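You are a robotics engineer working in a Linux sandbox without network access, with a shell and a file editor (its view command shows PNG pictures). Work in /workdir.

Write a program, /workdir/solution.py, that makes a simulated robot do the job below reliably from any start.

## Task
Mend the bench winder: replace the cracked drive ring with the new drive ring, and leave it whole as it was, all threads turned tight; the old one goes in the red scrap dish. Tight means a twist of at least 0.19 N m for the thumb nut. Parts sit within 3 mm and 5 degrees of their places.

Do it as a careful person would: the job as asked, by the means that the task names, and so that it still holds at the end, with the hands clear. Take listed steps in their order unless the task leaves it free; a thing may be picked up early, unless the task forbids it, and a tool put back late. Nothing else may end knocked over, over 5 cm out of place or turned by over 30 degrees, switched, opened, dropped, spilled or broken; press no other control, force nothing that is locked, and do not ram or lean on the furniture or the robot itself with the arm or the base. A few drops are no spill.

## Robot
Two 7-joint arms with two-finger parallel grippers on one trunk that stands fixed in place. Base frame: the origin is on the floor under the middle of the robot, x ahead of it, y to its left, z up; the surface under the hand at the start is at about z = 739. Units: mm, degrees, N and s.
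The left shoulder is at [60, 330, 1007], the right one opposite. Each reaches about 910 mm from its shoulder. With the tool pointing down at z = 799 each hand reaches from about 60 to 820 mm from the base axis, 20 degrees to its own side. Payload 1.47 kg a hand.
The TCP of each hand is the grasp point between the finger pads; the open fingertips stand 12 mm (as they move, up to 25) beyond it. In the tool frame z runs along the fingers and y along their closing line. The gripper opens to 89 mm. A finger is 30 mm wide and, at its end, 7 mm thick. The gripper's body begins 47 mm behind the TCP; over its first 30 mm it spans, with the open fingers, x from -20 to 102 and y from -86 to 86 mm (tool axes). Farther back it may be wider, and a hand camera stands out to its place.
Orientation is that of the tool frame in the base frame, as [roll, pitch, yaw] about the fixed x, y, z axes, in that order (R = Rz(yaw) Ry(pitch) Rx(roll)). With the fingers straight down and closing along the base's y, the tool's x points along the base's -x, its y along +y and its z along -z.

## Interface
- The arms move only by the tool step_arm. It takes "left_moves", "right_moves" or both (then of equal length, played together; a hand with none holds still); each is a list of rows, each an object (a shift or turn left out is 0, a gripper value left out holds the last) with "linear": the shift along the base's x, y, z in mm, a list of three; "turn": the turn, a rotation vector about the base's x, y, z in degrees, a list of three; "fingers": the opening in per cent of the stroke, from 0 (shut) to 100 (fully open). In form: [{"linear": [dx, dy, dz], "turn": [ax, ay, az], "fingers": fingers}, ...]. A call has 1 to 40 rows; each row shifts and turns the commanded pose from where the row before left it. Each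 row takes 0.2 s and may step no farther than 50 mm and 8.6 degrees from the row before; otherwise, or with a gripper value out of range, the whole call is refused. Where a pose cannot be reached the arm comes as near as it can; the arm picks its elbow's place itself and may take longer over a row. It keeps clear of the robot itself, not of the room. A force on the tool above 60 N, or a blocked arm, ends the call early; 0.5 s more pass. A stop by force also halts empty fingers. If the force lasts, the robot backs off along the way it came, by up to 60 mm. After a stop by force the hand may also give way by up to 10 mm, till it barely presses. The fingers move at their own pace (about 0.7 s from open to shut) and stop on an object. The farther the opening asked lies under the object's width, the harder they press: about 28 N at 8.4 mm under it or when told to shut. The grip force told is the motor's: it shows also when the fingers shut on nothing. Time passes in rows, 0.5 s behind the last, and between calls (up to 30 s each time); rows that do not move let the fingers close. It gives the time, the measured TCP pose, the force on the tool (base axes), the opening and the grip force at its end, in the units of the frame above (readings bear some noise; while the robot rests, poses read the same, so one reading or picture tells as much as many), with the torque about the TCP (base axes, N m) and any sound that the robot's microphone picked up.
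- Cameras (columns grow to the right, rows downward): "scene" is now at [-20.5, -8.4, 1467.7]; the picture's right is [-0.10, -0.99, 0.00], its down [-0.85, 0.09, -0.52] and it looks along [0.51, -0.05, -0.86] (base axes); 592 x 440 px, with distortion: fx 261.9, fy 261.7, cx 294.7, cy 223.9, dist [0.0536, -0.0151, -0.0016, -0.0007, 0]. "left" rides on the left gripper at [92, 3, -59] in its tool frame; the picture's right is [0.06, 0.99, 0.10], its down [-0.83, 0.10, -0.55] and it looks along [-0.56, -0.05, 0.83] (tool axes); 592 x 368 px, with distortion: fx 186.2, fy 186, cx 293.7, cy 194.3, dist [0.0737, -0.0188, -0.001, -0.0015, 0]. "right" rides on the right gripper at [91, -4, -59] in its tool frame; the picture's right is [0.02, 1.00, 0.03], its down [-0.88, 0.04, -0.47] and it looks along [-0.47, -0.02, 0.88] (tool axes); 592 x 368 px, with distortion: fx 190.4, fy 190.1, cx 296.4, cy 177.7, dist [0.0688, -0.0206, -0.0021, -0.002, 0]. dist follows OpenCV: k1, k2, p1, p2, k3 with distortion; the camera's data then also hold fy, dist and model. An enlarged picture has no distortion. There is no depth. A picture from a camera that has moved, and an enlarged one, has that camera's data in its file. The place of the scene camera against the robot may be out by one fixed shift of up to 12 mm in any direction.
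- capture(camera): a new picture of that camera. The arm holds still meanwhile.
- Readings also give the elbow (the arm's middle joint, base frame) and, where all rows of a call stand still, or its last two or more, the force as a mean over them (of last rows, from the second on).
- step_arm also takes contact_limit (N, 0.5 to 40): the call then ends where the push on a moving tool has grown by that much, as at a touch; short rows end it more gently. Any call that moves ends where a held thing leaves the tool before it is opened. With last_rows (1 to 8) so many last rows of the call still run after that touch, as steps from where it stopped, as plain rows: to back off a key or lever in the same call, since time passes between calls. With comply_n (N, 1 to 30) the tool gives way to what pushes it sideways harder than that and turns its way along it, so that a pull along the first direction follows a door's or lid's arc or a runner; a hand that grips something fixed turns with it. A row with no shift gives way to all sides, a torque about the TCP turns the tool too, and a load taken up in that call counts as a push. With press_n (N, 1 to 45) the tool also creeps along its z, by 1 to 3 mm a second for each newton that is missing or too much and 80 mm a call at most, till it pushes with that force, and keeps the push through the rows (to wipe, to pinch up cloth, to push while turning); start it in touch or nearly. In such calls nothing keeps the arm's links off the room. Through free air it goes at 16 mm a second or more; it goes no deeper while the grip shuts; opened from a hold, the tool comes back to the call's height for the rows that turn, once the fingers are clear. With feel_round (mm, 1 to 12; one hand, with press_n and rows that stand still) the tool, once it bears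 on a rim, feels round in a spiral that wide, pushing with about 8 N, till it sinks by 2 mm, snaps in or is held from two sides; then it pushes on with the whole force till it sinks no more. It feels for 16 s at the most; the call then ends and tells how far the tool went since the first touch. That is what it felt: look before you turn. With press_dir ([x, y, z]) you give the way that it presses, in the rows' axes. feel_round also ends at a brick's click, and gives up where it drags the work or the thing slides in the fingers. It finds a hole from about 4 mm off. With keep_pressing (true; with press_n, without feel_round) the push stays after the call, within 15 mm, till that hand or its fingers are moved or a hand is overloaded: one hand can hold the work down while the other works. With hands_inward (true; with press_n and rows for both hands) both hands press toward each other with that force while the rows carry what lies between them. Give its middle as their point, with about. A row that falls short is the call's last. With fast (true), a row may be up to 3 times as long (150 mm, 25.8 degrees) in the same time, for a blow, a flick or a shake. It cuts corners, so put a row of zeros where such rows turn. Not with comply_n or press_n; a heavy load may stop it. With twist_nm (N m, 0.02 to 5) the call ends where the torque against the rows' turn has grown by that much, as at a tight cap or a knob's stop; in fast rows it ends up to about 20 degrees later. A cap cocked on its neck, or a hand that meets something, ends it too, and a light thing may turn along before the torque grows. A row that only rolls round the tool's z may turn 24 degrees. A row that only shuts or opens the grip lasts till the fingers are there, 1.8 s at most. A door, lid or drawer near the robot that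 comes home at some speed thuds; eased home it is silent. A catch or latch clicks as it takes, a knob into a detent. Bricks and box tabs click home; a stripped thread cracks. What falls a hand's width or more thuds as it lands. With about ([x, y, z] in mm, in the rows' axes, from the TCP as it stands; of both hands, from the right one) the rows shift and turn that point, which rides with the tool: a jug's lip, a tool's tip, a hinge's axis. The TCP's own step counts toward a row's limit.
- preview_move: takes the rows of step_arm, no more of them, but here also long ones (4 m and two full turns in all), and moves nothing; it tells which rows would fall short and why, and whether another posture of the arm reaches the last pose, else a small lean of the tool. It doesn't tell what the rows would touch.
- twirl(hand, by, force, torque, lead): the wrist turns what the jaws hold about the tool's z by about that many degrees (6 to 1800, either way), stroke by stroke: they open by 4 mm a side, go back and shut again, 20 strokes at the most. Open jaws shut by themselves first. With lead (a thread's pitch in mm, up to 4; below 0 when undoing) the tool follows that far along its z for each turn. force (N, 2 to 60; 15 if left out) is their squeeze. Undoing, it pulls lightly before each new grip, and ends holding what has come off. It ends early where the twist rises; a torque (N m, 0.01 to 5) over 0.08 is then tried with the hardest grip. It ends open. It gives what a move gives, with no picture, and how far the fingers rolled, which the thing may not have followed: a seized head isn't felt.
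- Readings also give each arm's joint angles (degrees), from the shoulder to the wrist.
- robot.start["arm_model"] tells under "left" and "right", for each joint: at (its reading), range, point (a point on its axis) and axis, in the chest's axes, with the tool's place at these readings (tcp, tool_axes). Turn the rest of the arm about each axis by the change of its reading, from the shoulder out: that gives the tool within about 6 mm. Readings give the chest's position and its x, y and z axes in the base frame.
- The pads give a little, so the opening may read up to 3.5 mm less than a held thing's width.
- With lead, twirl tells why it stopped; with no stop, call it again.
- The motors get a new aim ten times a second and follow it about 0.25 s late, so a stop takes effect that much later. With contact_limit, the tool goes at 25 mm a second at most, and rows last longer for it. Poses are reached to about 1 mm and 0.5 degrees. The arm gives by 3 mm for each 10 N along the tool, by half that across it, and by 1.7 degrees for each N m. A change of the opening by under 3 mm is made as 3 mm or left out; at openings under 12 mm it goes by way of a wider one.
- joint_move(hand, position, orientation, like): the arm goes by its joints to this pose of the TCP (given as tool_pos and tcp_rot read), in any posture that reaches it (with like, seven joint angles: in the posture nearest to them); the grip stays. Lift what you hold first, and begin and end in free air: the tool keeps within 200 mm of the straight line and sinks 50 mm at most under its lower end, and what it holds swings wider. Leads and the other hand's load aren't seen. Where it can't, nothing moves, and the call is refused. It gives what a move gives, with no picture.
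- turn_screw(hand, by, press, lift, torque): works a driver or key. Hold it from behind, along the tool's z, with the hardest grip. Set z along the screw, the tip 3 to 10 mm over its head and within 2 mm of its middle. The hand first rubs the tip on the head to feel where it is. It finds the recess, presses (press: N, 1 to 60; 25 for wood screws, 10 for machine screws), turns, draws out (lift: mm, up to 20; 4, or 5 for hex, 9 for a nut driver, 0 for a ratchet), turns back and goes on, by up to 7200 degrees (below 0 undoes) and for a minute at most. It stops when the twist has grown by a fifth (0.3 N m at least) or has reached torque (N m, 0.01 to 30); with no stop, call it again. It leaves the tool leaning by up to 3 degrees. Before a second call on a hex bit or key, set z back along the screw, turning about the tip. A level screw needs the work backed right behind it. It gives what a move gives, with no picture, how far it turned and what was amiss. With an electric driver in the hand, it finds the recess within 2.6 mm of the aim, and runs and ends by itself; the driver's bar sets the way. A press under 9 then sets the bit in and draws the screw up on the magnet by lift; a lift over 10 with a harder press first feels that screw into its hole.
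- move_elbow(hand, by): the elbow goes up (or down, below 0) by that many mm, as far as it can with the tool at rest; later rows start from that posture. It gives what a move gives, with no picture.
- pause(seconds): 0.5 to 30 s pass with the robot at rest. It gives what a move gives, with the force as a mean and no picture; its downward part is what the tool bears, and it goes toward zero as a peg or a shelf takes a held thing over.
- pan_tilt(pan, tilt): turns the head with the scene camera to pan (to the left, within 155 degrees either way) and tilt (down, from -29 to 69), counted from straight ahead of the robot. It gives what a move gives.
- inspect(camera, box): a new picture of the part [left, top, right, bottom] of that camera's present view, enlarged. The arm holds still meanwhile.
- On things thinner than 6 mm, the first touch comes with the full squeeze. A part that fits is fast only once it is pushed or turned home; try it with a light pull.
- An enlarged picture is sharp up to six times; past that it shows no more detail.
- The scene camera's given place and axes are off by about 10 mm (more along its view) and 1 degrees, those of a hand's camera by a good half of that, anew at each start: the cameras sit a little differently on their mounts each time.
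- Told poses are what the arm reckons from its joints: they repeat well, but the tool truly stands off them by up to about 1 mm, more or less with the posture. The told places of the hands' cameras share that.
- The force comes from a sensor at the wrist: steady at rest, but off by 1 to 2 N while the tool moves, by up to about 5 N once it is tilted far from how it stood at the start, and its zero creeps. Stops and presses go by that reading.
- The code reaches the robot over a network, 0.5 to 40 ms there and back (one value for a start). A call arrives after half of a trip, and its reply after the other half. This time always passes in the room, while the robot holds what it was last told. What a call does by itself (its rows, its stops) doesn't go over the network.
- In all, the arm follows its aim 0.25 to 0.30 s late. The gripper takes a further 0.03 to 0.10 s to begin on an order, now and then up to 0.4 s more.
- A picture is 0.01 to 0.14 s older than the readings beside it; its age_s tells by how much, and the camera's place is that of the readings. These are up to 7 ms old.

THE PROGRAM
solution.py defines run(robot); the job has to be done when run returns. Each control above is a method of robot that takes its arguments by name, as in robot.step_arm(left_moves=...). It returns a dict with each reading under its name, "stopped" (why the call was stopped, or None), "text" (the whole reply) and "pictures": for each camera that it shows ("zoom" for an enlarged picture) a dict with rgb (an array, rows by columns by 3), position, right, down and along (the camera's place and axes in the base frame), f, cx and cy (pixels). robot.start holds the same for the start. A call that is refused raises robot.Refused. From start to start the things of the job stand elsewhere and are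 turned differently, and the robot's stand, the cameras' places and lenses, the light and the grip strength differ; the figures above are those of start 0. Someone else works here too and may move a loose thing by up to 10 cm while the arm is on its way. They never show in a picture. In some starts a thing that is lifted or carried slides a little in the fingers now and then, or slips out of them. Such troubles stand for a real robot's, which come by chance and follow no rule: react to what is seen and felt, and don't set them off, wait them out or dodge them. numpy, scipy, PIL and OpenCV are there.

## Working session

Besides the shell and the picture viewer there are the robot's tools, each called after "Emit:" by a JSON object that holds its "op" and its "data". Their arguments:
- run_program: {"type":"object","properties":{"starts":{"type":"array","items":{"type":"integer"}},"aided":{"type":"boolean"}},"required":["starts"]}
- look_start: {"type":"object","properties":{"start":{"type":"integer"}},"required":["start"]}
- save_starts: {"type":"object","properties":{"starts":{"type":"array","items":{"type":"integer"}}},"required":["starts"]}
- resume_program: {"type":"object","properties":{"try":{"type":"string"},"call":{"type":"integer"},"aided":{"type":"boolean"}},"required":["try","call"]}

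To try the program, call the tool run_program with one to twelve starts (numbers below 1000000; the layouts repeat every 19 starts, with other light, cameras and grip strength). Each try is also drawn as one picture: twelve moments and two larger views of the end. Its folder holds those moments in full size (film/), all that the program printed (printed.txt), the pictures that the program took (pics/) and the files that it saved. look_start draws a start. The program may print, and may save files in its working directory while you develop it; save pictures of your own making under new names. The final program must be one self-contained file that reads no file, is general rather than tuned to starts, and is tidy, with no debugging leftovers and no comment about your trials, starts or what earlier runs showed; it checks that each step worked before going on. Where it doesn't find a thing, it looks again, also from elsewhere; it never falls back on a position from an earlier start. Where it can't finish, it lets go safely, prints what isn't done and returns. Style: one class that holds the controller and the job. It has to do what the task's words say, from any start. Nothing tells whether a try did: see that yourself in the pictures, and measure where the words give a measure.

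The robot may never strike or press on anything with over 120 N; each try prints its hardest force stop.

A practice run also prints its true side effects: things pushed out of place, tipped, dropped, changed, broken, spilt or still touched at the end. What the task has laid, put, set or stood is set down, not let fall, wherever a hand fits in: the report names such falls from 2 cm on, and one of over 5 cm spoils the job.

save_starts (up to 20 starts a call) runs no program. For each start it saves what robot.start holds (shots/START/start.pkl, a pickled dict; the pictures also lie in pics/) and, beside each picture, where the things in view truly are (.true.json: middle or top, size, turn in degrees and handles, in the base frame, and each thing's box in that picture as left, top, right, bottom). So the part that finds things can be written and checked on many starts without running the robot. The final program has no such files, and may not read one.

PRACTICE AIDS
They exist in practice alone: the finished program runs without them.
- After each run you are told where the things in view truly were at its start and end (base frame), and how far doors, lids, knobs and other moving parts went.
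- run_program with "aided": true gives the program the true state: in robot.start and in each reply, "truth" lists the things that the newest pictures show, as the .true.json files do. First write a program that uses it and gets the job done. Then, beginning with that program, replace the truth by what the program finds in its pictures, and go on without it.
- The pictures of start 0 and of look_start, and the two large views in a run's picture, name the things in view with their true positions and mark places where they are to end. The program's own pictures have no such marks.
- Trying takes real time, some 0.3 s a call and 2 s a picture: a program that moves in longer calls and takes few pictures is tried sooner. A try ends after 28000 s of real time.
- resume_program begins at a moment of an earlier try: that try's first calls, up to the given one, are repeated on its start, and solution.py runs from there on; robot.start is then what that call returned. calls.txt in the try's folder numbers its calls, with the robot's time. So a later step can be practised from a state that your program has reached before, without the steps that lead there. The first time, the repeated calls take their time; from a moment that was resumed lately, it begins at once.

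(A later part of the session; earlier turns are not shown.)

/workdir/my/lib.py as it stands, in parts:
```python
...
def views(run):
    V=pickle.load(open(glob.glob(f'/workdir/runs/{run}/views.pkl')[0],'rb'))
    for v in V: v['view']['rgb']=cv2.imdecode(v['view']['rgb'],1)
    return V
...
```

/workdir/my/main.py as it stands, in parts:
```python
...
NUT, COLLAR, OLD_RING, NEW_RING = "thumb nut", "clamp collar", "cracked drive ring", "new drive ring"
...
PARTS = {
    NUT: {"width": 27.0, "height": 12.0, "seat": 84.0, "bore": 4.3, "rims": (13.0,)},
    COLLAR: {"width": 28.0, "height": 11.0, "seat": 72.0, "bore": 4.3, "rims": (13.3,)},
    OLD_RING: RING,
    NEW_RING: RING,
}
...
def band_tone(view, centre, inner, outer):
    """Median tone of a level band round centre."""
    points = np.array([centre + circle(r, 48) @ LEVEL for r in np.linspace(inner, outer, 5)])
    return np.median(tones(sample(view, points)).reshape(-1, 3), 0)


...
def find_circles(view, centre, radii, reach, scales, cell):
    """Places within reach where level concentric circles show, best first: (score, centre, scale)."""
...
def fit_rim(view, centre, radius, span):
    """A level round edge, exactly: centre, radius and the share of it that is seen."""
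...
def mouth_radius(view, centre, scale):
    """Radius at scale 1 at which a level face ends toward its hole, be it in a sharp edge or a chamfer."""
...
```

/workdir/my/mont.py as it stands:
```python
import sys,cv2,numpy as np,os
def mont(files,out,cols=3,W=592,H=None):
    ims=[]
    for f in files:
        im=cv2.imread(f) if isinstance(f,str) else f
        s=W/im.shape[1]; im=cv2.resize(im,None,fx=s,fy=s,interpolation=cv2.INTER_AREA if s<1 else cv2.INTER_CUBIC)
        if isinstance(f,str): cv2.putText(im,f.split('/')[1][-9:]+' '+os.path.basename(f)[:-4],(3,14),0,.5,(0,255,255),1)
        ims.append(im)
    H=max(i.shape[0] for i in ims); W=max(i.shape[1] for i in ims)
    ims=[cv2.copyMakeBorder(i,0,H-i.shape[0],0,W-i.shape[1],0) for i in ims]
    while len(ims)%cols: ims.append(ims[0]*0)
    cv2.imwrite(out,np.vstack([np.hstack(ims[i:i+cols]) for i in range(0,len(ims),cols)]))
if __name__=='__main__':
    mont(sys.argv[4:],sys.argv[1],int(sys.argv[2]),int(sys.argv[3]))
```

```bash
cd /workdir && sed -n 900,1373p my/main.py
```

```text
        for count, (view, middle) in enumerate(self.views_round(near)):
            for guess in self.candidates(view, part, middle):
                yield self.look_down, guess
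            if count == 0 and last is not None:
                for guess in self.changes(part):
                    yield self.look_down, guess
                    yield self.look_all_round, guess
                yield self.look_all_round, last

    def locate(self, part):
        """Find a part, first where it was last seen; returns its place."""
        for look, guess in self.leads(part):
            found = look(part, guess)
            if found:
                self.places[part], self.normals[part] = found
                return self.places[part]
        raise RuntimeError(f"the {part} was not found")

    def askew(self, part):
        return abs(self.normals[part][2]) < 0.995

    def obstacles(self, but):
        """Points on the top edges of all that is known to stand on the bench, save one part."""
        def raised(points, z):
            return np.c_[points, np.full(len(points), z)]

        edges = [raised(self.from_winder(outline(box)), self.table + height * self.scale)
                 for box, height in ((BODY, PLATE_HEIGHT), (LUGS, 8.0))]
        edges += [raised(self.from_winder(circle(radius, 16) + (x, y)), self.table + height * self.scale)
                  for x, y, radius, height in POSTS]
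        edges += [raised(place[:2] + circle(self.size(part, "width") / 2, 24), place[2])
                  for part, place in self.places.items() if part != but]
        if self.dish:
            wall = np.array(self.dish_box()) + [4, -4, 4, -4]
            edges.append(raised(self.dish[0] + turned(outline(wall), self.dish[3]), self.table + DISH_HEIGHT))
        return np.vstack(edges + self.bumps)

    def best_grip(self, part, top, shifts=(0,), yaws=range(-112, 113, 4)):
        """The yaw, and the hand's shift along the fingers' width, that leave most room round a part at top."""
        points = self.obstacles(part) - top + (self.size(part, "height") - 2) * UP
        points = points[np.linalg.norm(points[:, :2], axis=1) > 6]
        half = self.size(part, "width") / 2 + 6
        hand = ((0, (-15, 15, -half - 8, half + 8)), (16, (-15, 15, -half - 15, half + 15)),
                (40, (-18, 18, -half - 42, half + 42)), (66, (-104, 22, -half - 42, half + 42)))

        def merit(grip):
            yaw, shift = grip
            local = turned(points, -yaw) - [shift, 0, 0]
            room = min(box_distance(local[local[:, 2] > above], box).min(initial=10.0) for above, box in hand)
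            return room + 2 * min(room, 2.0) - 0.02 * abs(wrapped(yaw)) - 1.1 * abs(shift)

        middle = self.middle_yaw(top)
        turns = wrapped(np.array(yaws) - middle)
        return max(((middle + turn, shift) for turn in turns[np.abs(turns) < 157] for shift in shifts), key=merit)

    def free_spot(self, part, hands):
        """Carry the held part over a bare piece of table that these hands reach; returns that point."""
        spots, need = self.spots(hands, 25), self.size(part, "width") / 2 + 12
        for _ in range(5):
            room = self.room(spots, part)
            if not (room > need).any():
                break
            merit = 3 * np.minimum(room, need + 22) - np.linalg.norm(spots - self.from_winder([-10, 40]), axis=1)
            spot = np.r_[spots[np.where(room > need, merit, -np.inf).argmax()], self.table]
            self.travel(spot)
            view = self.hand_view(spot, 70)
            image, grid = plan(view, spot, need + 10, 1.0)
            busy = grid[np.abs(squared_gradient(image, 1.5)) > 0.075 ** 2]
            if (np.linalg.norm(busy - spot, axis=1) < need).sum() < 12:
                return spot
            self.clutter = np.vstack([self.clutter, busy[:, :2]])
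        raise RuntimeError(f"no free place was found for the {part}")

    def turning_spot(self, part):
        """A point of the table and a yaw at which the hand has room to lean both ways, or None."""
        spots = self.spots([self.hand], 70)
        out = spots - self.arm["shoulder"]
        distance = np.linalg.norm(out, axis=1)
        choices = []
        for turn in (0, -30, 30):
            way = turned(out / distance[:, None], turn)
            ahead = spots + np.array([-30, 0, 40, 80, 120])[:, None, None] * way
            behind = spots - np.array([50, 100, 150, 200])[:, None, None] * way
            room = np.min([self.room(ahead, part).min(0), self.winder_distance(behind, BODY).min(0) - 60,
                           self.dish_distance(behind).min(0) - 60], 0)
            merit = (np.minimum(room, 55) - 0.1 * abs(turn) - 0.2 * np.maximum(400 - distance, 0)
                     - 0.02 * np.linalg.norm(spots - self.spindle, axis=1))
            choices += [(merit[i], i, turn) for i in np.flatnonzero(room > 35)]
        if not choices:
            return None
        _, i, turn = max(choices)
        return np.r_[spots[i], self.table], self.middle_yaw(spots[i]) + turn

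    # -------------------------------------------------------- handling parts

    def grips(self, part):
        return abs(self.read("finger_gap") - self.size(part, "width")) < 3 and self.read("finger_force") > 4

    def shut_on(self, part):
        self.fingers(self.size(part, "width") - 10)
        return self.grips(part)

    def grip_height(self, part, top):
        """TCP height at which the fingertips end just over the lower face of a part with this top."""
        return top - self.size(part, "height") + 2 + fingertip(self.size(part, "width"))

    def held_top(self):
        return self.read("tool_pos") + attitude(self.yaw, self.arm["lean"]).apply(self.hold)

    def height_for(self, bottom):
        """TCP height that brings the held part's lower face to this height."""
        return bottom + self.size(self.held, "height") - self.hold[2]

    def let_go(self):
        """Open the fingers, note where the part should now be, and rise.  Returns the part."""
        part, top = self.held, self.held_top()
        if not self.on_spindle(top):
            top[2] = self.floor_at(top) + self.size(part, "height")
        self.places[part], self.held = top, None
        self.fingers(self.size(part, "width") + 10)
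        self.rise()
        return part

    def straddle(self, part):
        """Bring the open fingers down round a part, looking once more on the way."""
        top, opening = self.places[part], self.size(part, "width") + 12
        shifts = (0,) if self.on_spindle(top) else (0, -3, 3, -6, 6, -9, 9)
        if self.askew(part):
            downhill = np.degrees(np.arctan2(*self.normals[part][1::-1]))
            yaw, shift = self.best_grip(part, top, shifts, (downhill, downhill + 180))
        else:
            yaw, shift = self.best_grip(part, top, shifts)
        aside = turned([shift, 0, 0], yaw)
        self.travel(top + aside, yaw, opening=opening)
        clear = self.on_spindle(top) or self.creep(top[2] + 38, 5.0, 5.0)
        if clear:
            if not self.on_spindle(top) and not self.askew(part):
                found = self.see_lying(part, top, 8)
                if not found:
                    return False
                top = self.places[part] = found[0]
            if np.linalg.norm((top + aside - self.aim)[:2]) > 0.5 and not self.move(top + aside, pace=5):
                return False
            depth = self.grip_height(part, top[2])
            clear = self.creep(depth, 5.0, 4.0) or self.aim[2] < depth + 3
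        if not clear:
            tips = [[x, y * (opening / 2 + 3), 2 - fingertip(opening)] for x in (-10, 10) for y in (-1, 1)]
            self.bumps.append(self.aim + turned(tips, yaw))
        return clear

    def pick(self, part):
        """Grip a located part and lift it clear."""
        if part == NUT and self.on_spindle(self.places[NUT]):
            self.undo_nut()
        elif self.straddle(part) and self.shut_on(part):
            self.hold = turned(self.places[part] - self.read("tool_pos"), -self.yaw) * [1, 0, 1]
        else:
            self.fingers(self.size(part, "width") + 12)
            return False
        self.held, self.bumps = part, []
        self.fallen.discard(part)
        if self.on_spindle(self.places[part]):
            self.draw_off()
        self.move(z=self.travel_height, pace=15)
        return True

    def draw_off(self):
        """Slide the held part up and off the spindle, easing it with small turns where it sticks."""
        clear = max(self.aim[2] + 1, self.height_for(self.table + SPINDLE_HEIGHT * self.scale + 3))
        for limit, turn in ((10, 8), (20, -8), (30, 8), (40, -8)):
            if self.creep(clear, limit, 3.0):
                return
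            self.move(self.read("tool_pos"), yaw=self.yaw + turn * SIDE[self.hand], free=False)
        raise RuntimeError(f"the {self.held} does not come off the spindle")

    def check_hold(self):
        """Measure how the part now sits in the fingers.  Returns whether its face is seen, and level."""
        part, guess = self.held, self.held_top()
        view = self.hand_view(guess, 28)
        face = self.see_face(view, part, guess, 12, 0.1)
        if face is None or not face[2]:
            return False
        if np.linalg.norm(face[0] - guess) < 1.2 and abs(face[1] / self.scale - 1) < 0.02:
            top = face[0]
        else:
            top = view["position"] + (face[0] - view["position"]) * self.scale / face[1]
        self.hold = turned(top - self.read("tool_pos"), -self.yaw)
        return True

    def set_down(self, spot):
        """Lower the held part till it stands on what lies at spot, and let go."""
        yaw, _ = self.best_grip(self.held, spot + self.size(self.held, "height") * UP)
        self.check_hold()
        if not self.travel(spot[:2] - turned(self.hold, yaw)[:2], yaw):
            return False
        self.move(z=self.height_for(self.table + DISH_HEIGHT + 16), pace=20)
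        if self.creep(self.height_for(spot[2] + 10), 4.0, 5.0):
            self.creep(self.height_for(spot[2] - 9), 3.0)
        self.check_hold()
        if self.read("tool_pos")[2] > self.height_for(spot[2] + 10):
            self.rise()
            return False
        self.let_go()
        return True

    def put_on_table(self, hands=None):
        part = self.held
        if not any(self.set_down(self.free_spot(part, hands or [self.hand])) for _ in range(3)):
            raise RuntimeError(f"the {part} could not be set down")

    def lean_and_lay(self, lean):
        """Lean the hand, lower the held part till it touches the table, and let it settle."""
        self.move(z=self.table + 70, pace=20)
        self.move(lean=lean)
        self.creep(self.table + 15, 3.0)
        self.let_go()

    def lay_flat(self, part):
        """Take a part that stands on edge or leans, and tip it onto a face on the open table."""
        place, normal = self.turning_spot(part), self.normals[part] * np.sign(self.normals[part][2])
        if not self.pick(part):
            return
        across, _, up = turned(normal, -self.yaw)
        tilt = wrapped(np.degrees(np.arctan2(-across, up)) - 35, 180) + 35
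        self.normals[part] = UP
        if place is None or abs(tilt) < 20:
            return self.put_on_table()
        self.travel(*place)
        self.lean_and_lay(float(np.clip(tilt, *LEANS)))

    def stand_on_edge(self, part):
        """First half of turning over a part that lies upside down.  Returns whether there is room for it."""
        place, top = self.turning_spot(part), self.places[part]
        if place is None:
            return False
        spot, yaw = place
        if np.linalg.norm((top - spot)[:2]) > 8:
            if self.pick(part) and not self.set_down(spot):
                self.put_on_table()
            return True
        width, half = self.size(part, "width"), self.size(part, "height") / 2
        self.hold = (1 - fingertip(width)) * UP
        grip = top - half * UP - attitude(yaw, LEANS[0]).apply(self.hold)
        self.travel(grip, yaw, opening=width + 12)
        self.move(lean=LEANS[0])
        if not self.creep(grip[2], 3.0, 4.0):
            self.move(z=self.aim[2] + 1, free=False)
        if self.aim[2] < grip[2] + 4 and self.shut_on(part):
            self.held = part
            self.lean_and_lay(LEANS[1])
            self.normals[part] = attitude(yaw, -89).apply(UP)
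        else:
            self.fingers(width + 12)
        return True

    def put_in_dish(self):
        for _ in range(2):
            self.find_dish()
            if self.reaches(self.dish[0]) and self.set_down(np.r_[self.dish[0], self.table + DISH_FLOOR]):
                return
        self.put_on_table(list(SIDE))
        self.use(self.other_hand(), OLD_RING)

    def slide_on(self, top):
        """Put the held part over the spindle and down till its top face is at most at height top."""
        part = self.held
        yaw = self.middle_yaw(self.spindle) + 135 if part == NUT else self.best_grip(part, self.seat(part))[0]
        tip = self.table + SPINDLE_HEIGHT * self.scale
        self.travel(self.spindle, yaw)
        for gap in (12, 3):
            if not self.check_hold():
                return False
            self.move(self.spindle, self.height_for(tip + gap), pivot=self.hold, pace=5)
        self.creep(self.height_for(top - self.size(part, "height") - 3), 4.0)
        for force, width in ((6, 2), (8, 3), (12, 4), (20, 2)):
            if self.held_top()[2] > top + 1.2:
                self.move(free=False, press_n=force, feel_round=width)
        return self.held_top()[2] <= top + 1.2

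    def put_on_spindle(self):
        """Let the held part go on its seat, or else lay it aside to be taken afresh."""
        seat = self.seat(self.held)[2]
        if self.slide_on(seat) or self.held_top()[2] < seat + 9:
            self.let_go()
        else:
            self.draw_off()
            self.put_on_table()

    def fetch(self, part, goal):
        """Get a located part into a hand that reaches goal, by way of the table if it has to change hands."""
        place = self.places[part]
        able = [hand for hand in (self.hand, self.other_hand()) if self.reaches(place, hand, -8)]
        if not able:
            raise RuntimeError(f"the {part} is out of reach")
        direct = [hand for hand in able if self.reaches(goal, hand, -8)
                  and (self.arms[hand]["calibrated"] or not self.on_spindle(place))]
        hand = (direct or able)[0]
        if hand != self.hand:
            self.use(hand, part)
            self.locate(part)
        if not self.pick(part):
            return False
        if not direct:
            self.put_on_table(list(SIDE))
        return self.held is not None

    def transfer(self, part, goal, put, arrived):
        """Move a part until it is seen where it belongs; one that fell there is taken again and set down."""
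        for tries_left in range(14, -1, -1):
            place = self.locate(part)
            if arrived(place) and (part not in self.fallen or tries_left < 9):
                return
            try:
                if not tries_left:
                    break
                if self.askew(part):
                    self.lay_flat(part)
                elif self.normals[part][2] < 0 and tries_left > 3 and self.stand_on_edge(part):
                    continue
                elif self.fetch(part, goal()):
                    put()
            except InterruptedError as slip:
                print(f"Looking again: {slip}.")
        raise RuntimeError(f"the {part} could not be brought to its place")

    # --------------------------------------------------------------- the nut

    def take_nut_again(self, yaw, top):
        """Open, wind the wrist back to yaw and grip the nut, whose top face is at height top."""
        self.held = None
        self.fingers(self.size(NUT, "width") + 11)
        self.move(yaw=yaw, spin=23, free=False)
        self.move(self.spindle, self.grip_height(NUT, top) + 0.7, pace=10)
        if not self.shut_on(NUT):
            raise RuntimeError("the thumb nut is not between the fingers")
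        self.hold = np.array([0.0, 0.0, top - self.read("tool_pos")[2]])
        self.places[NUT] = np.r_[self.spindle, top]

    def nut_lifts(self):
        """A light pull: whether the gripped nut is free of the thread."""
        height = self.aim[2]
        if self.creep(height + 3.5, 5.0, 1.0) and self.read("tool_pos")[2] > height + 2.5:
            return True
        self.move(z=height, free=False)
        return False

    def undo_nut(self):
        """Turn the nut off by half turns, till a light pull shows that it is free."""
        middle, top = self.middle_yaw(self.spindle), self.places[NUT][2]
        self.travel(self.spindle, middle - 135)
        for stroke in range(26):
            self.take_nut_again(middle - 135, top)
            self.move(z=self.aim[2] + PITCH / 2, yaw=middle + 45, spin=20 if stroke else 8, free=False)
            top += PITCH / 2
            if top > self.seat(NUT)[2] + 4.5 and self.nut_lifts():
                return
        raise RuntimeError("the thumb nut does not come off")

    def start_nut(self):
        """Set the held nut on the spindle and turn it, pressing lightly, till the thread holds it."""
        middle = self.middle_yaw(self.spindle)
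        tip = self.table + SPINDLE_HEIGHT * self.scale
        if not self.slide_on(tip + self.size(NUT, "height") - 3.5):
            self.draw_off()
            return self.put_on_table()
        for _ in range(3):
            self.move(yaw=middle - 135, pivot=self.hold, free=False, press_n=3, twist_nm=0.2)
            if not self.nut_lifts():
                break
            self.creep(self.aim[2] - 6, 3.0)
            self.take_nut_again(middle + 135, self.held_top()[2])
            self.held = NUT
        self.let_go()

    def nip_nut(self):
        """Turn the nut on in small steps with the hardest grip.  Returns the twist that three readings reached."""
        self.fingers(self.size(NUT, "width") + 11)
        idle = self.read("moment")[2]
        self.take_nut_again(self.middle_yaw(self.spindle) - 45, self.seat(NUT)[2])
        self.fingers(0)
        twists = [0.0, 0.0]
        for step in range(36):
            self.move(yaw=self.yaw - 2, free=False)
            twists = sorted(twists + [self.read("moment")[2] - idle])
            if twists[-3] >= TWIST_WANTED or (step > 10 and twists[-1] < 0.1):
                break
        self.fingers(self.size(NUT, "width") + 11)
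        return twists[-3]

    def tighten_nut(self):
        """Run the nut down by half turns till it resists, then tighten it by the wrist's torque reading."""
        middle, top, seat = self.middle_yaw(self.spindle), self.places[NUT][2], self.seat(NUT)[2]
        wanted = TWIST_WANTED
        for _ in range(30):
            near = top < seat + 2
            self.take_nut_again(middle + 45, max(top, seat))
            ran = self.move(z=self.aim[2] - PITCH / 2, yaw=middle - 135, spin=6 if near else 20, free=False,
                            twist_nm=0.12 if near else 0.2)
            top -= PITCH * (middle + 45 - self.yaw) / 360
            if near and (not ran or top < seat - 1.5):
                twist = self.nip_nut()
                if twist >= wanted:
                    print(f"The thumb nut took a twist of {twist:.2f} N m.")
                    return
                if twist > 0.1:
                    wanted = max(TWIST_ENOUGH, wanted - 0.03)
        raise RuntimeError("the thumb nut does not get tight")

    # --------------------------------------------------------------- the job

    def survey(self):
        for hand in SIDE:
            self.ready_arm(hand)
        self.find_winder()
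        self.worker = self.hand
        self.map_bench()
        self.locate(NEW_RING)
        self.find_dish()

    def remove(self, part):
        self.transfer(part, lambda: self.spindle, self.put_on_table,
                      lambda top: self.winder_distance(top, BODY) > 0 and not self.askew(part))

    def in_dish(self, top):
        if not self.on_spindle(top):
            self.find_dish()
        return self.dish_distance(top) < -15

    def scrap_old_ring(self):
        self.transfer(OLD_RING, lambda: self.dish[0], self.put_in_dish, self.in_dish)

    def fit(self, part):
        self.use(self.worker, part)
        self.transfer(part, lambda: self.spindle, self.put_on_spindle,
                      lambda top: self.on_spindle(top) and top[2] < self.seat(part)[2] + 1.5)

    def refit_nut(self):
        self.transfer(NUT, lambda: self.spindle, self.start_nut,
                      lambda top: self.on_spindle(top) and top[2] < self.seat(NUT)[2] + 8.5 * self.scale)
        self.tighten_nut()
        if self.locate(NUT)[2] > self.seat(NUT)[2] + 1.5:
            raise RuntimeError("the thumb nut is tight but not down on the collar")

    def withdraw(self):
        """Set down whatever is held, open the hand and take it clear."""
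        if self.held and self.grips(self.held):
            self.creep(self.height_for(self.table - 3), 4.0, 5.0)
        self.held = None
        self.fingers(max(self.read("finger_gap") + 10, 45))
        self.park()

    def run(self):
        steps = [
            ("find the winder, the new ring and the dish", self.survey),
            ("take off the thumb nut", lambda: self.remove(NUT)),
            ("take off the clamp collar", lambda: self.remove(COLLAR)),
            ("put the cracked ring in the scrap dish", self.scrap_old_ring),
            ("fit the new ring", lambda: self.fit(NEW_RING)),
            ("refit the clamp collar", lambda: self.fit(COLLAR)),
            ("refit and tighten the thumb nut", self.refit_nut),
            ("see that the cracked ring is still in the dish", self.scrap_old_ring),
        ]
        try:
            while steps:
                steps[0][1]()
                steps.pop(0)
            print("The winder is mended.")
        except (RuntimeError, self.robot.Refused) as trouble:
            print(f"Stopped: {trouble}. Not done: {'; '.join(name for name, _ in steps)}.")
        self.withdraw()


def run(robot):
    WinderMender(robot).run()
```

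```bash
cd /workdir && cat my/dbg.py my/build.sh my/expF.py my/ed.py my/lib.py my/sec.sh my/f.sed; ls runs | tail -20
```

```text
# ======================= development wrapper =======================
import pickle, time, traceback, inspect as _insp
np.set_printoptions(precision=2, suppress=True, linewidth=250)
def _f(v):
    if isinstance(v, dict): return '<view>' if 'rgb' in v else str({k: _f(x) for k, x in v.items()})
    if isinstance(v, (list, tuple)): return '(' + ','.join(_f(x) for x in v[:6]) + ')' if len(str(len(v))) < 3 and not (v and isinstance(v[0], tuple) and isinstance(v[0][0], dict)) else '[%d]' % len(v)
    if isinstance(v, (float, np.floating)): return '%.3f' % v if abs(v) < 2 else '%.1f' % v
    if callable(v): return 'fn'
    return ' '.join(str(v).split())
def instrument(robot):
    log = open('log.txt', 'w'); st = {'d': 0, 'n': 0, 'T': {}, 'views': [], 'new': {}}
    def say(*a): print('  ' * st['d'] + ' '.join(map(str, a)), file=log, flush=True)
    class Proxy:
        start = robot.start; Refused = robot.Refused
        def __getattr__(s, name):
            def call(**k):
                st['n'] += 1
                r = getattr(robot, name)(**k)
                if r.get('pictures'):
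                    st['new'] = {t['name']: t for t in r.get('truth', [])}; st['T'].update(st['new'])
                if name in ('step_arm', 'joint_move', 'twirl'):
                    h = m.hand
                    skip = ('time_s', 'left_', 'right_', 'chest', 'head pan', 'left joints allow', 'right joints allow')
                    extra = [l[:130].replace('the force on the tool changed by as much as was asked', 'CONTACT').split('; the commanded')[0] for l in r['text'].split('\n') if not l.startswith(skip)]
                    say('.#%d' % st['n'], 't', r['time_s'], h[0], *r[h + '_tool_pos'], '|', *r[h + '_tcp_rot'], 'F', *r[h + '_ft_force'], 'Mz', r[h + '_moment'][2], 'gap', r[h + '_finger_gap'], r[h + '_finger_force'], 'q7', round(r[h + '_joint angles'][6]), *['%s=%s' % (a, _f(b)) for a, b in k.items() if 'moves' not in a], *extra)
                return r
            return call
    m = WinderMender(Proxy())
    quiet = 'describe_arm read rotation step fingers reaches middle_yaw easy_yaw move creep travel other_hand corrected enlarge size seat from_winder winder_distance dish_box dish_distance on_spindle floor_at obstacles grips grip_height held_top height_for run hand_view see shut_on hand_room use'.split()
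    def wrap(name, fn):
        def w(*a, **k):
            leaf = name in ('see_face', 'looks_like', 'best_grip', 'cracked', 'fit_camera', 'see_dish', 'hand_picture', 'see_pose')
            if not leaf: say('>' + name, *[_f(x) for x in a])
            st['d'] += 1
            try: r = fn(*a, **k)
            finally: st['d'] -= 1
            if name in ('hand_picture', 'scene_view'):
                v = m.corrected(r) if name == 'hand_picture' else r
                st['views'].append(dict(view=dict(v, rgb=cv2.imencode('.png', v['rgb'])[1]), n=st['n'], args=a, by=[f.function for f in _insp.stack()[1:9] if f.function != 'w'], T=dict(st['new']), held=m.held, hold=np.copy(m.hold), tcp=m.read('tool_pos'), yaw=m.yaw, scale=m.scale, table=m.table, spindle=m.spindle, heading=m.heading, places=dict(m.places), dish=m.dish))
                say('pic', len(st['views']) - 1)
                return r
            x = ''
            part = m.held if name == 'check_hold' else next((p for p in a if isinstance(p, str) and p in PARTS), None)
            if name in ('check_hold', 'see_lying', 'see_on_spindle', 'look_all_round') and part in st['new']:
                t = st['new'][part]; x = 'TRUE %s top %.1f tilt %s' % (t['centre'][:2], (t['centre'][2] + sum(t['foot_top_z'])) / 3 + m.size(part, 'height') / 2, t['tilt'])
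            if name == 'check_hold': x += ' hold %s top %s' % (_f(m.hold), _f(m.held_top()))
            if name == 'see_dish': x = _f(m.dish)
            if name == 'try_winder': x = 'spindle %s table %.1f scale %.3f heading %.1f err %s' % (_f(m.spindle), m.table, m.scale, m.heading, _f(m.arm['mount error']))
            if r is not None or x or name.startswith('see'): say('<' + name, *([_f(p) for p in a[1:3]] if name == 'looks_like' else []), _f(r), x)
            return r
        return w
    for name, fn in vars(WinderMender).items():
        if callable(fn) and not name.startswith('_') and name not in quiet and not _insp.isgeneratorfunction(fn):
            setattr(m, name, wrap(name, getattr(m, name)))
    m.say = say; m.st = st
    return m
def run(robot):
    m = instrument(robot); _M.append(m); t = time.process_time()
    try: script(m)
    finally:
        pickle.dump(m.st['views'], open('views.pkl', 'wb')); m.say('cpu', time.process_time() - t)
def script(m):
    m.run()
_find_disc = find_disc
def find_disc(*a):
    t = time.process_time(); r = _find_disc(*a)
    _M[0].say('DISC', _f(r), 'cpu %.1f' % (time.process_time() - t)); return r
_M = []
#!/bin/bash
cd /workdir; cat my/main.py my/dbg.py "$@" > solution.py; python3 -c "import runpy; runpy.run_path('solution.py')"; date

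def script(m):
    m.survey()
    m.remove(NUT); m.remove(COLLAR)
    def true(p):
        t = m.st['T'][p]; print(round(m.reading['time_s']), p, m.places[p].round(1), m.normals[p].round(2), 'TRUE', t['centre'], t['tilt'])
    for part in (COLLAR, NUT):
        try:
            for _ in range(3):
                m.locate(part); true(part)
                if m.askew(part): m.lay_flat(part); break
                m.stand_on_edge(part)
        except InterruptedError as e: print(e)
        m.locate(part); true(part)
    m.withdraw()
import re
P='/workdir/my/main.py'
def load(): return open(P).read()
def sub(old,new,cnt=1):
    s=load(); assert s.count(old)>=1,('missing',old); assert cnt!=1 or s.count(old)==1,('many',old); open(P,'w').write(s.replace(old,new))
def span(s,name):
    m=re.search(r'^( *)def %s\('%name,s,re.M); assert m,name
    ind=len(m.group(1)); lines=s[m.start():].split('\n'); n=1
    while n<len(lines) and (not lines[n].strip() or len(lines[n])-len(lines[n].lstrip())>ind): n+=1
    while not lines[n-1].strip(): n-=1
    return m.start(),m.start()+len('\n'.join(lines[:n]))+1
def put(code,after=None):
    """replace the def of the same name, or insert after another def"""
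    code=code.strip('\n')+'\n'; s=load(); name=re.search(r'def (\w+)',code).group(1)
    if after:
        a,b=span(s,after); s=s[:b]+('\n' if code[0]==' ' else '\n\n')+code+s[b:]
    else:
        a,b=span(s,name); s=s[:a]+code+s[b:]
    open(P,'w').write(s)
def drop(name):
    s=load(); a,b=span(s,name); top=s[a]!=' '; open(P,'w').write(s[:a-(2 if top else 1)]+s[b:])
import sys,pickle,glob; sys.path.insert(0,'/workdir/my')
from main import *
from mont import mont
np.set_printoptions(precision=2,suppress=True,linewidth=220)
def views(run):
    V=pickle.load(open(glob.glob(f'/workdir/runs/{run}/views.pkl')[0],'rb'))
    for v in V: v['view']['rgb']=cv2.imdecode(v['view']['rgb'],1)
    return V
def bgr(v,txt=''):
    im=np.ascontiguousarray(v['view']['rgb'][:,:,::-1]); cv2.putText(im,txt,(4,22),0,.8,(0,255,255),2); return im
def top(view,c,half,n=400):
    im,_=plan(view,np.array(c,float),half,2*half/n); return np.ascontiguousarray(np.clip(im[::-1,::-1,::-1],0,255).astype(np.uint8))
def mender(v):
    m=WinderMender.__new__(WinderMender)
    for k in 'scale table spindle heading dish held hold'.split(): setattr(m,k,v[k])
    m.places=dict(v['places']); m.hand_view=lambda *a:v['view']; return m
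if __name__=='__main__':
    ims=[]
    for a in sys.argv[3:]:
        run,idx=a.split(':'); V=views(run)
        ims+=[bgr(V[int(i)],f'{run} {i}') for i in idx.split(',')]
    mont(ims,'/workdir/my/a.png',int(sys.argv[1]),int(sys.argv[2]))
#!/bin/bash
# sec.sh run from to
awk -v a="$2" -v b="$3" '$0~a{f=1} f&&b!=""&&$0~b{exit} f' /workdir/runs/$1/log.txt | sed -E 's/^ *//; s/stopped in row/row/; s/\((left|right) hand\)://; s/the torque grew by the amount asked/TW/; s/ q7 -?[0-9]+//; s/contact_limit/cl/; s/ t [0-9.]+ / /' | cut -c1-${4:-200}
s/^ *//; s/stopped in row/row/; s/\((left|right) hand\)://; s/the torque grew by the amount asked/TW/; s/ q7 -?[0-9]+//; s/contact_limit/cl/; s/ t [0-9.]+ / /; s/ Mz [-0-9.]+//; s/\| -?1[78][0-9.]+ [-0-9.]+/|/
010_start19
010_start6
011_start19
012_start19
013_start6
014_start11
014_start6
015_start0
015_start1
015_start10
015_start2
015_start3
015_start4
015_start5
015_start6
015_start7
015_start8
016_start1
016_start15
016_start9
```

```bash
cd /workdir && cat runs/016_start15/printed.txt; grep -n "stand_on_edge\|lay_flat\|look_all_round\|look_down\|DISC\|see_face\|see_lying" runs/016_start15/log.txt | sed -E 's/ +/ /g' | tail -70 | cut -c1-220
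```

```text
248 clamp collar [606.2 108.4 744.7] [0. 0. 1.] TRUE [606.0, 108.0, 740.0] 0
273 clamp collar [690.4 283.5 744.7] [0. 0. 1.] TRUE [690.0, 284.0, 740.0] 0
322 clamp collar [715.3 287.3 752.6] [-1.    0.07 -0.  ] TRUE [716.0, 287.0, 748.0] 90
407 clamp collar [703.3 281.9 744.4] [-0.01 -0.03  1.  ] TRUE [703.0, 282.0, 740.0] 180
422 thumb nut [650.4 152.4 745.6] [0. 0. 1.] TRUE [650.0, 152.0, 740.0] 0
446 thumb nut [600.4 303.6 745.6] [0. 0. 1.] TRUE [600.0, 304.0, 740.0] 0
495 thumb nut [622.5 317.1 753.3] [-0.86 -0.51  0.01] TRUE [623.0, 317.0, 747.0] 90
548 thumb nut [615.5 308.  745.6] [0. 0. 1.] TRUE [615.0, 308.0, 740.0] 0
428: <see_lying ([690.42 283.5 744.66],[0. 0. 1.]) TRUE [690.0, 284.0] top 745.1 tilt 0
429: <look_down ([690.42 283.5 744.66],[0. 0. 1.]) 
433:>stand_on_edge clamp collar
460:<stand_on_edge True 
464: >look_all_round clamp collar [717.56 281.99 744.66]
477: DISC (0.739,[715.27 287.3 747.49],[-1. 0.07 -0. ]) cpu 6.9
478: <see_face ([721.02 287.6 747.49],0.941,False) 
479: <look_all_round ([715.27 287.3 752.6 ],[-1. 0.07 -0. ]) TRUE [716.0, 287.0] top 752.8 tilt 90
483:>lay_flat clamp collar
524: >look_down clamp collar [704.57 282.5 744.66]
528: >see_lying clamp collar [704.57 282.5 744.66] 18
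530: <see_face ([703.5 281.54 744.66],1.017,True) 
531: <see_lying None TRUE [703.0, 282.0] top 744.8 tilt 180
534: >see_lying clamp collar [704.57 282.5 744.66] 18
536: <see_face ([703.54 281.64 744.66],1.009,True) 
537: <see_lying None TRUE [703.0, 282.0] top 744.8 tilt 180
548: >look_down clamp collar [703.45 281.39 744.66]
552: >see_lying clamp collar [703.45 281.39 744.66] 18
554: <see_face ([703.27 281.5 744.66],1.005,True) 
555: <see_lying None TRUE [703.0, 282.0] top 744.8 tilt 180
558: >see_lying clamp collar [703.45 281.39 744.66] 18
560: <see_face ([703.65 281.72 744.66],1.008,True) 
561: <see_lying None TRUE [703.0, 282.0] top 744.8 tilt 180
562: >look_down clamp collar [703.45 122.19 744.66]
566: >see_lying clamp collar [703.45 122.19 744.66] 18
568: <see_face None 
569: <see_lying None TRUE [703.0, 282.0] top 744.8 tilt 180
572: >see_lying clamp collar [703.45 122.19 744.66] 18
574: <see_face None 
575: <see_lying None TRUE [703.0, 282.0] top 744.8 tilt 180
583: >look_down clamp collar [701.54 277.71 744.66]
587: >see_lying clamp collar [701.54 277.71 744.66] 18
589: <see_face ([703.48 281.59 744.66],1.015,True) 
590: <see_lying None TRUE [703.0, 282.0] top 744.8 tilt 180
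593: >see_lying clamp collar [701.54 277.71 744.66] 18
595: <see_face ([703.54 281.81 744.66],1.003,True) 
596: <see_lying None TRUE [703.0, 282.0] top 744.8 tilt 180
597: >look_all_round clamp collar [701.54 277.71 744.66]
610: DISC (0.948,[703.28 281.89 739.3 ],[-0.01 -0.03 1. ]) cpu 7.0
611: <see_face ([703.25 282.17 744.41],0.989,True) 
612: <look_all_round ([703.28 281.89 744.41],[-0.01 -0.03 1. ]) TRUE [703.0, 282.0] top 744.8 tilt 180
617: >look_down thumb nut [650.27 152.36 745.59]
621: >see_lying thumb nut [650.27 152.36 745.59] 18
623: <see_face ([650.41 152.38 745.59],0.922,True) 
624: <see_lying ([650.41 152.38 745.59],[0. 0. 1.]) TRUE [650.0, 152.0] top 745.9 tilt 0
625: <look_down ([650.41 152.38 745.59],[0. 0. 1.]) 
629:>stand_on_edge thumb nut
650: >see_lying thumb nut [650.41 152.38 745.59] 8
652: <see_face ([649.98 152.37 745.59],0.925,True) 
653: <see_lying ([649.98 152.37 745.59],[0. 0. 1.]) TRUE [650.0, 152.0] top 745.9 tilt 0
663: <see_face ([649.84 152.21 845.29],0.930,True) 
672: <see_face ([600.73 303.82 745.49],0.926,True) 
680:<stand_on_edge True 
684: >look_down thumb nut [600.73 303.82 745.59]
688: >see_lying thumb nut [600.73 303.82 745.59] 18
690: <see_face ([600.45 303.65 745.59],0.918,True) 
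691: <see_lying ([600.45 303.65 745.59],[0. 0. 1.]) TRUE [600.0, 304.0] top 745.9 tilt 0
692: <look_down ([600.45 303.65 745.59],[0. 0. 1.]) 
696:>stand_on_edge thumb nut
722:<stand_on_edge True 
726: >look_all_round thumb nut [627.04 315.52 745.59]
739: DISC (0.781,[622.49 317.1 747.73],[-0.86 -0.51 0.01]) cpu 7.1
740: <see_face ([617.34 314.27 747.8 ],0.924,True) 
741: <look_all_round ([622.49 317.1 753.3 ],[-0.86 -0.51 0.01]) TRUE [623.0, 317.0] top 752.9 tilt 90
745:>lay_flat thumb nut
786: >look_down thumb nut [611.27 308.54 745.59]
790: >see_lying thumb nut [611.27 308.54 745.59] 18
792: <see_face ([615.55 308. 745.59],0.918,True) 
793: <see_lying ([615.55 308. 745.59],[0. 0. 1.]) TRUE [615.0, 308.0] top 745.9 tilt 0
794: <look_down ([615.55 308. 745.59],[0. 0. 1.]) 
```

```bash
cd /workdir && sed -n '425,428p;464,479p;528,531p;552,555p;597,612p;688,691p;726,741p' runs/016_start15/log.txt | grep pic
```

```text
      pic 27
    pic 28
    pic 29
    pic 30
    pic 31
      pic 32
      pic 35
    pic 42
    pic 43
    pic 44
    pic 45
      pic 50
    pic 51
    pic 52
    pic 53
    pic 54
```

```bash
cd /workdir && python3 my/lib.py 4 420 016_start15:27,28,29,30,31,32,35,42,50,51,52,54
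```

```text
(no output)
```

View /workdir/my/a.png

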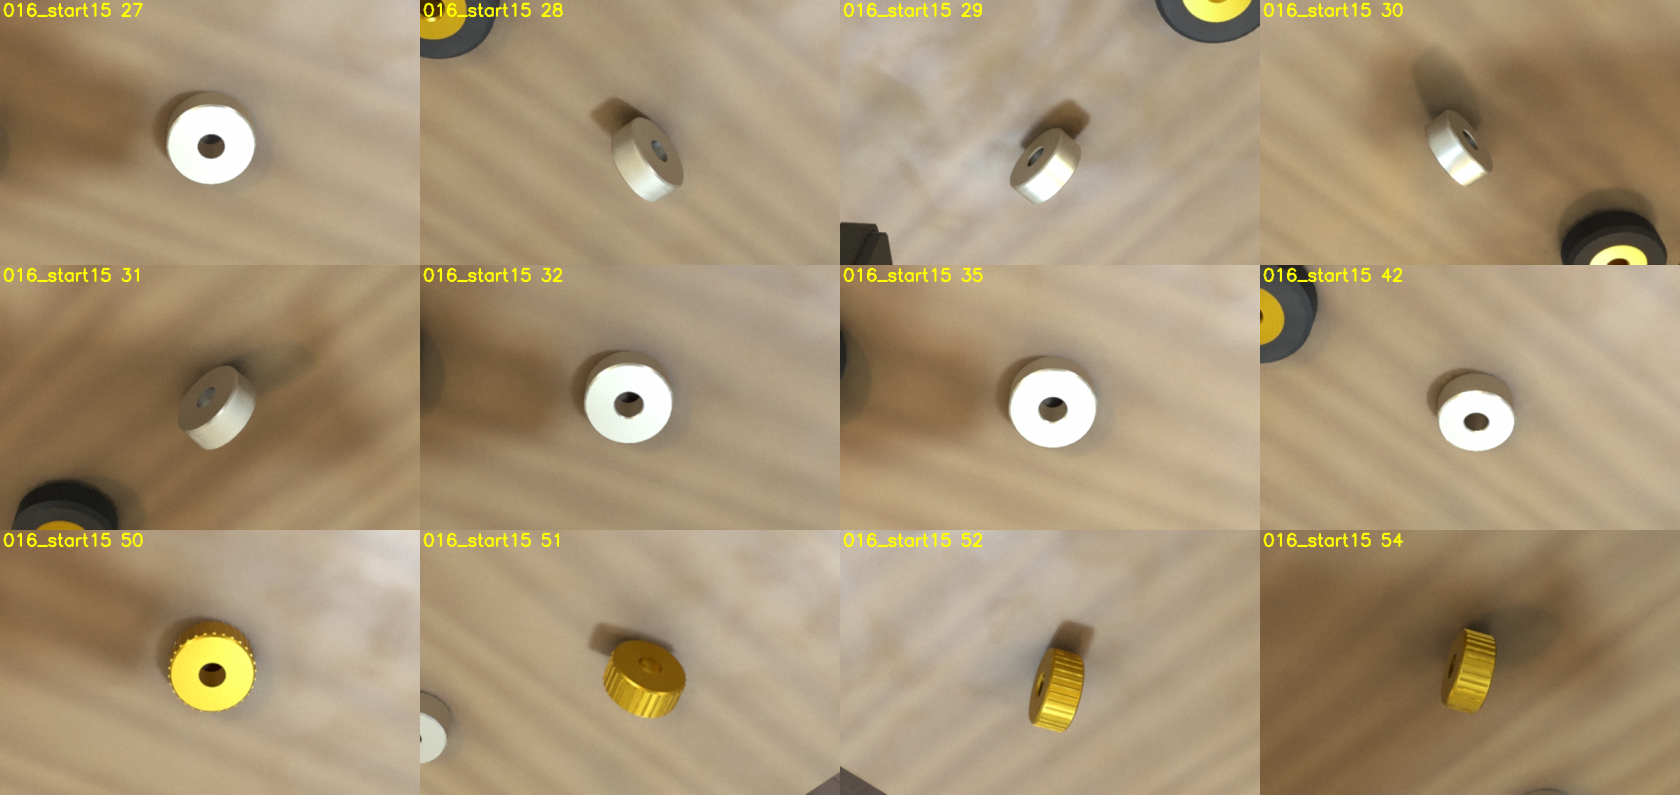

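```bash
cd /workdir && cat > my/t_mouth.py <<'E'
from lib import *
import glob,os
from collections import defaultdict
R=defaultdict(list)
for d in sorted(glob.glob('/workdir/runs/01[56]_*')):
    run=os.path.basename(d); V=views(run)
    for i,v in enumerate(V):
        by=v['by']
        if not ('see_lying' in by or 'check_hold' in by): continue
        g=np.array(v['args'][0])
        for part in (NUT,COLLAR):
            t=v['T'].get(part)
            if not t or np.linalg.norm(np.array(t['centre'])-g)>20 or t['tilt'] not in (0,1,179,180): continue
            view=v['view']; s=v['scale']; bore,rim=PARTS[part]['bore'],PARTS[part]['rims'][0]
            c=find_circles(view,g,(bore,rim),18,s*np.array([.95,.975,1,1.025,1.05]),0.25)
            if not c: print('none',run,i); continue
            _,centre,sc=c[0]
            inner,outer=fit_rim(view,centre,bore*sc,1.0),fit_rim(view,centre,rim*sc,-1.0)
            so=outer[1]/rim
            R[part,t['tilt']>90,'held' if 'check_hold' in by else 'near' if v['tcp'][2]-g[2]<60 else 'far'].append((so/s,inner[1]/so,mouth_radius(view,outer[0],so),band_tone(view,outer[0],7,10)[0],run,i))
for k,r in sorted(R.items()):
    a=np.array([x[:4] for x in r]); print(k,len(r),'outer',a[:,0].min().round(3),a[:,0].max().round(3),'inner',a[:,1].min().round(2),np.median(a[:,1]).round(2),a[:,1].max().round(2),'mouth',a[:,2].min().round(2),np.median(a[:,2]).round(2),a[:,2].max().round(2),'light',a[:,3].min().round(2),a[:,3].max().round(2))
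    if k[1]: print([ (np.round(x[:4],2).tolist(),x[4:]) for x in r])
    else: print('   top', [(np.round(x[:4],2).tolist(),x[4:]) for x in sorted(r,key=lambda x:-x[2])[:2]])
E
cd my && python3 t_mouth.py
```

```text
('clamp collar', False, 'far') 25 outer 1.0 1.012 inner 4.21 4.24 4.31 mouth 4.35 4.4 4.55 light 4.96 5.56
   top [([1.0, 4.31, 4.55, 5.26], ('015_start8', 21)), ([1.0, 4.3, 4.55, 5.27], ('015_start8', 33))]
('clamp collar', False, 'held') 45 outer 0.993 1.015 inner 4.25 4.29 4.34 mouth 4.35 4.35 4.5 light 4.74 5.33
   top [([1.0, 4.33, 4.5, 5.15], ('015_start8', 20)), ([1.0, 4.32, 4.45, 5.22], ('015_start6', 20))]
('clamp collar', False, 'near') 11 outer 1.0 1.011 inner 4.25 4.26 4.32 mouth 4.35 4.35 4.5 light 5.0 5.22
   top [([1.0, 4.31, 4.5, 5.08], ('015_start8', 34)), ([1.0, 4.32, 4.45, 5.07], ('015_start6', 34))]
('clamp collar', True, 'far') 6 outer 1.01 1.015 inner 4.59 4.61 4.67 mouth 4.65 4.75 4.8 light 5.51 5.56
[([1.01, 4.67, 4.8, 5.54], ('016_start15', 32)), ([1.01, 4.62, 4.75, 5.56], ('016_start15', 33)), ([1.01, 4.59, 4.65, 5.56], ('016_start15', 35)), ([1.01, 4.61, 4.75, 5.51], ('016_start15', 36)), ([1.01, 4.66, 4.8, 5.54], ('016_start15', 40)), ([1.01, 4.59, 4.7, 5.56], ('016_start15', 41))]
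('thumb nut', False, 'far') 26 outer 0.984 0.994 inner 4.28 4.31 4.39 mouth 4.45 4.45 4.7 light 4.38 5.22
   top [([0.98, 4.39, 4.7, 4.6], ('015_start8', 38)), ([0.98, 4.37, 4.65, 4.56], ('015_start8', 16))]
('thumb nut', False, 'held') 43 outer 0.945 1.002 inner 4.32 4.36 4.4 mouth 4.4 4.45 4.6 light 3.81 4.87
   top [([0.98, 4.39, 4.6, 4.53], ('015_start8', 15)), ([0.98, 4.4, 4.55, 4.37], ('015_start8', 14))]
('thumb nut', False, 'near') 11 outer 0.986 0.996 inner 4.31 4.33 4.39 mouth 4.4 4.45 4.58 light 4.25 4.68
   top [([0.99, 4.39, 4.58, 4.45], ('015_start8', 39)), ([0.99, 4.32, 4.45, 4.45], ('015_start1', 39))]
('thumb nut', True, 'far') 3 outer 0.992 0.993 inner 4.53 4.54 4.55 mouth 5.25 5.25 5.25 light 4.7 4.86
[([0.99, 4.54, 5.25, 4.86], ('015_start5', 51)), ([0.99, 4.55, 5.25, 4.7], ('015_start5', 78)), ([0.99, 4.53, 5.25, 4.81], ('015_start5', 84))]
('thumb nut', True, 'held') 15 outer 0.954 1.037 inner 4.17 4.36 4.98 mouth 4.93 5.25 5.25 light 4.43 4.65
[([0.99, 4.37, 5.25, 4.56], ('015_start5', 53)), ([0.99, 4.36, 5.25, 4.56], ('015_start5', 55)), ([0.99, 4.39, 5.25, 4.49], ('015_start5', 58)), ([1.04, 4.17, 4.98, 4.56], ('015_start5', 60)), ([0.99, 4.4, 5.25, 4.49], ('015_start5', 64)), ([1.03, 4.17, 4.98, 4.51], ('015_start5', 66)), ([0.99, 4.37, 5.25, 4.48], ('015_start5', 73)), ([0.99, 4.38, 5.25, 4.46], ('015_start5', 74)), ([0.99, 4.98, 5.05, 4.58], ('015_start5', 76)), ([0.99, 4.36, 5.25, 4.65], ('015_start5', 77)), ([0.99, 4.38, 5.25, 4.55], ('015_start5', 80)), ([1.0, 4.2, 4.95, 4.59], ('015_start5', 82)), ([0.99, 4.18, 5.0, 4.65], ('015_start5', 83)), ([1.0, 4.26, 4.95, 4.43], ('015_start5', 86)), ([0.95, 4.26, 4.93, 4.47], ('015_start5', 87))]
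('thumb nut', True, 'near') 3 outer 1.026 1.033 inner 4.23 4.24 4.25 mouth 5.03 5.03 5.05 light 4.6 4.67
[([1.03, 4.25, 5.03, 4.67], ('015_start5', 52)), ([1.03, 4.23, 5.05, 4.66], ('015_start5', 79)), ([1.03, 4.24, 5.03, 4.6], ('015_start5', 85))]
```

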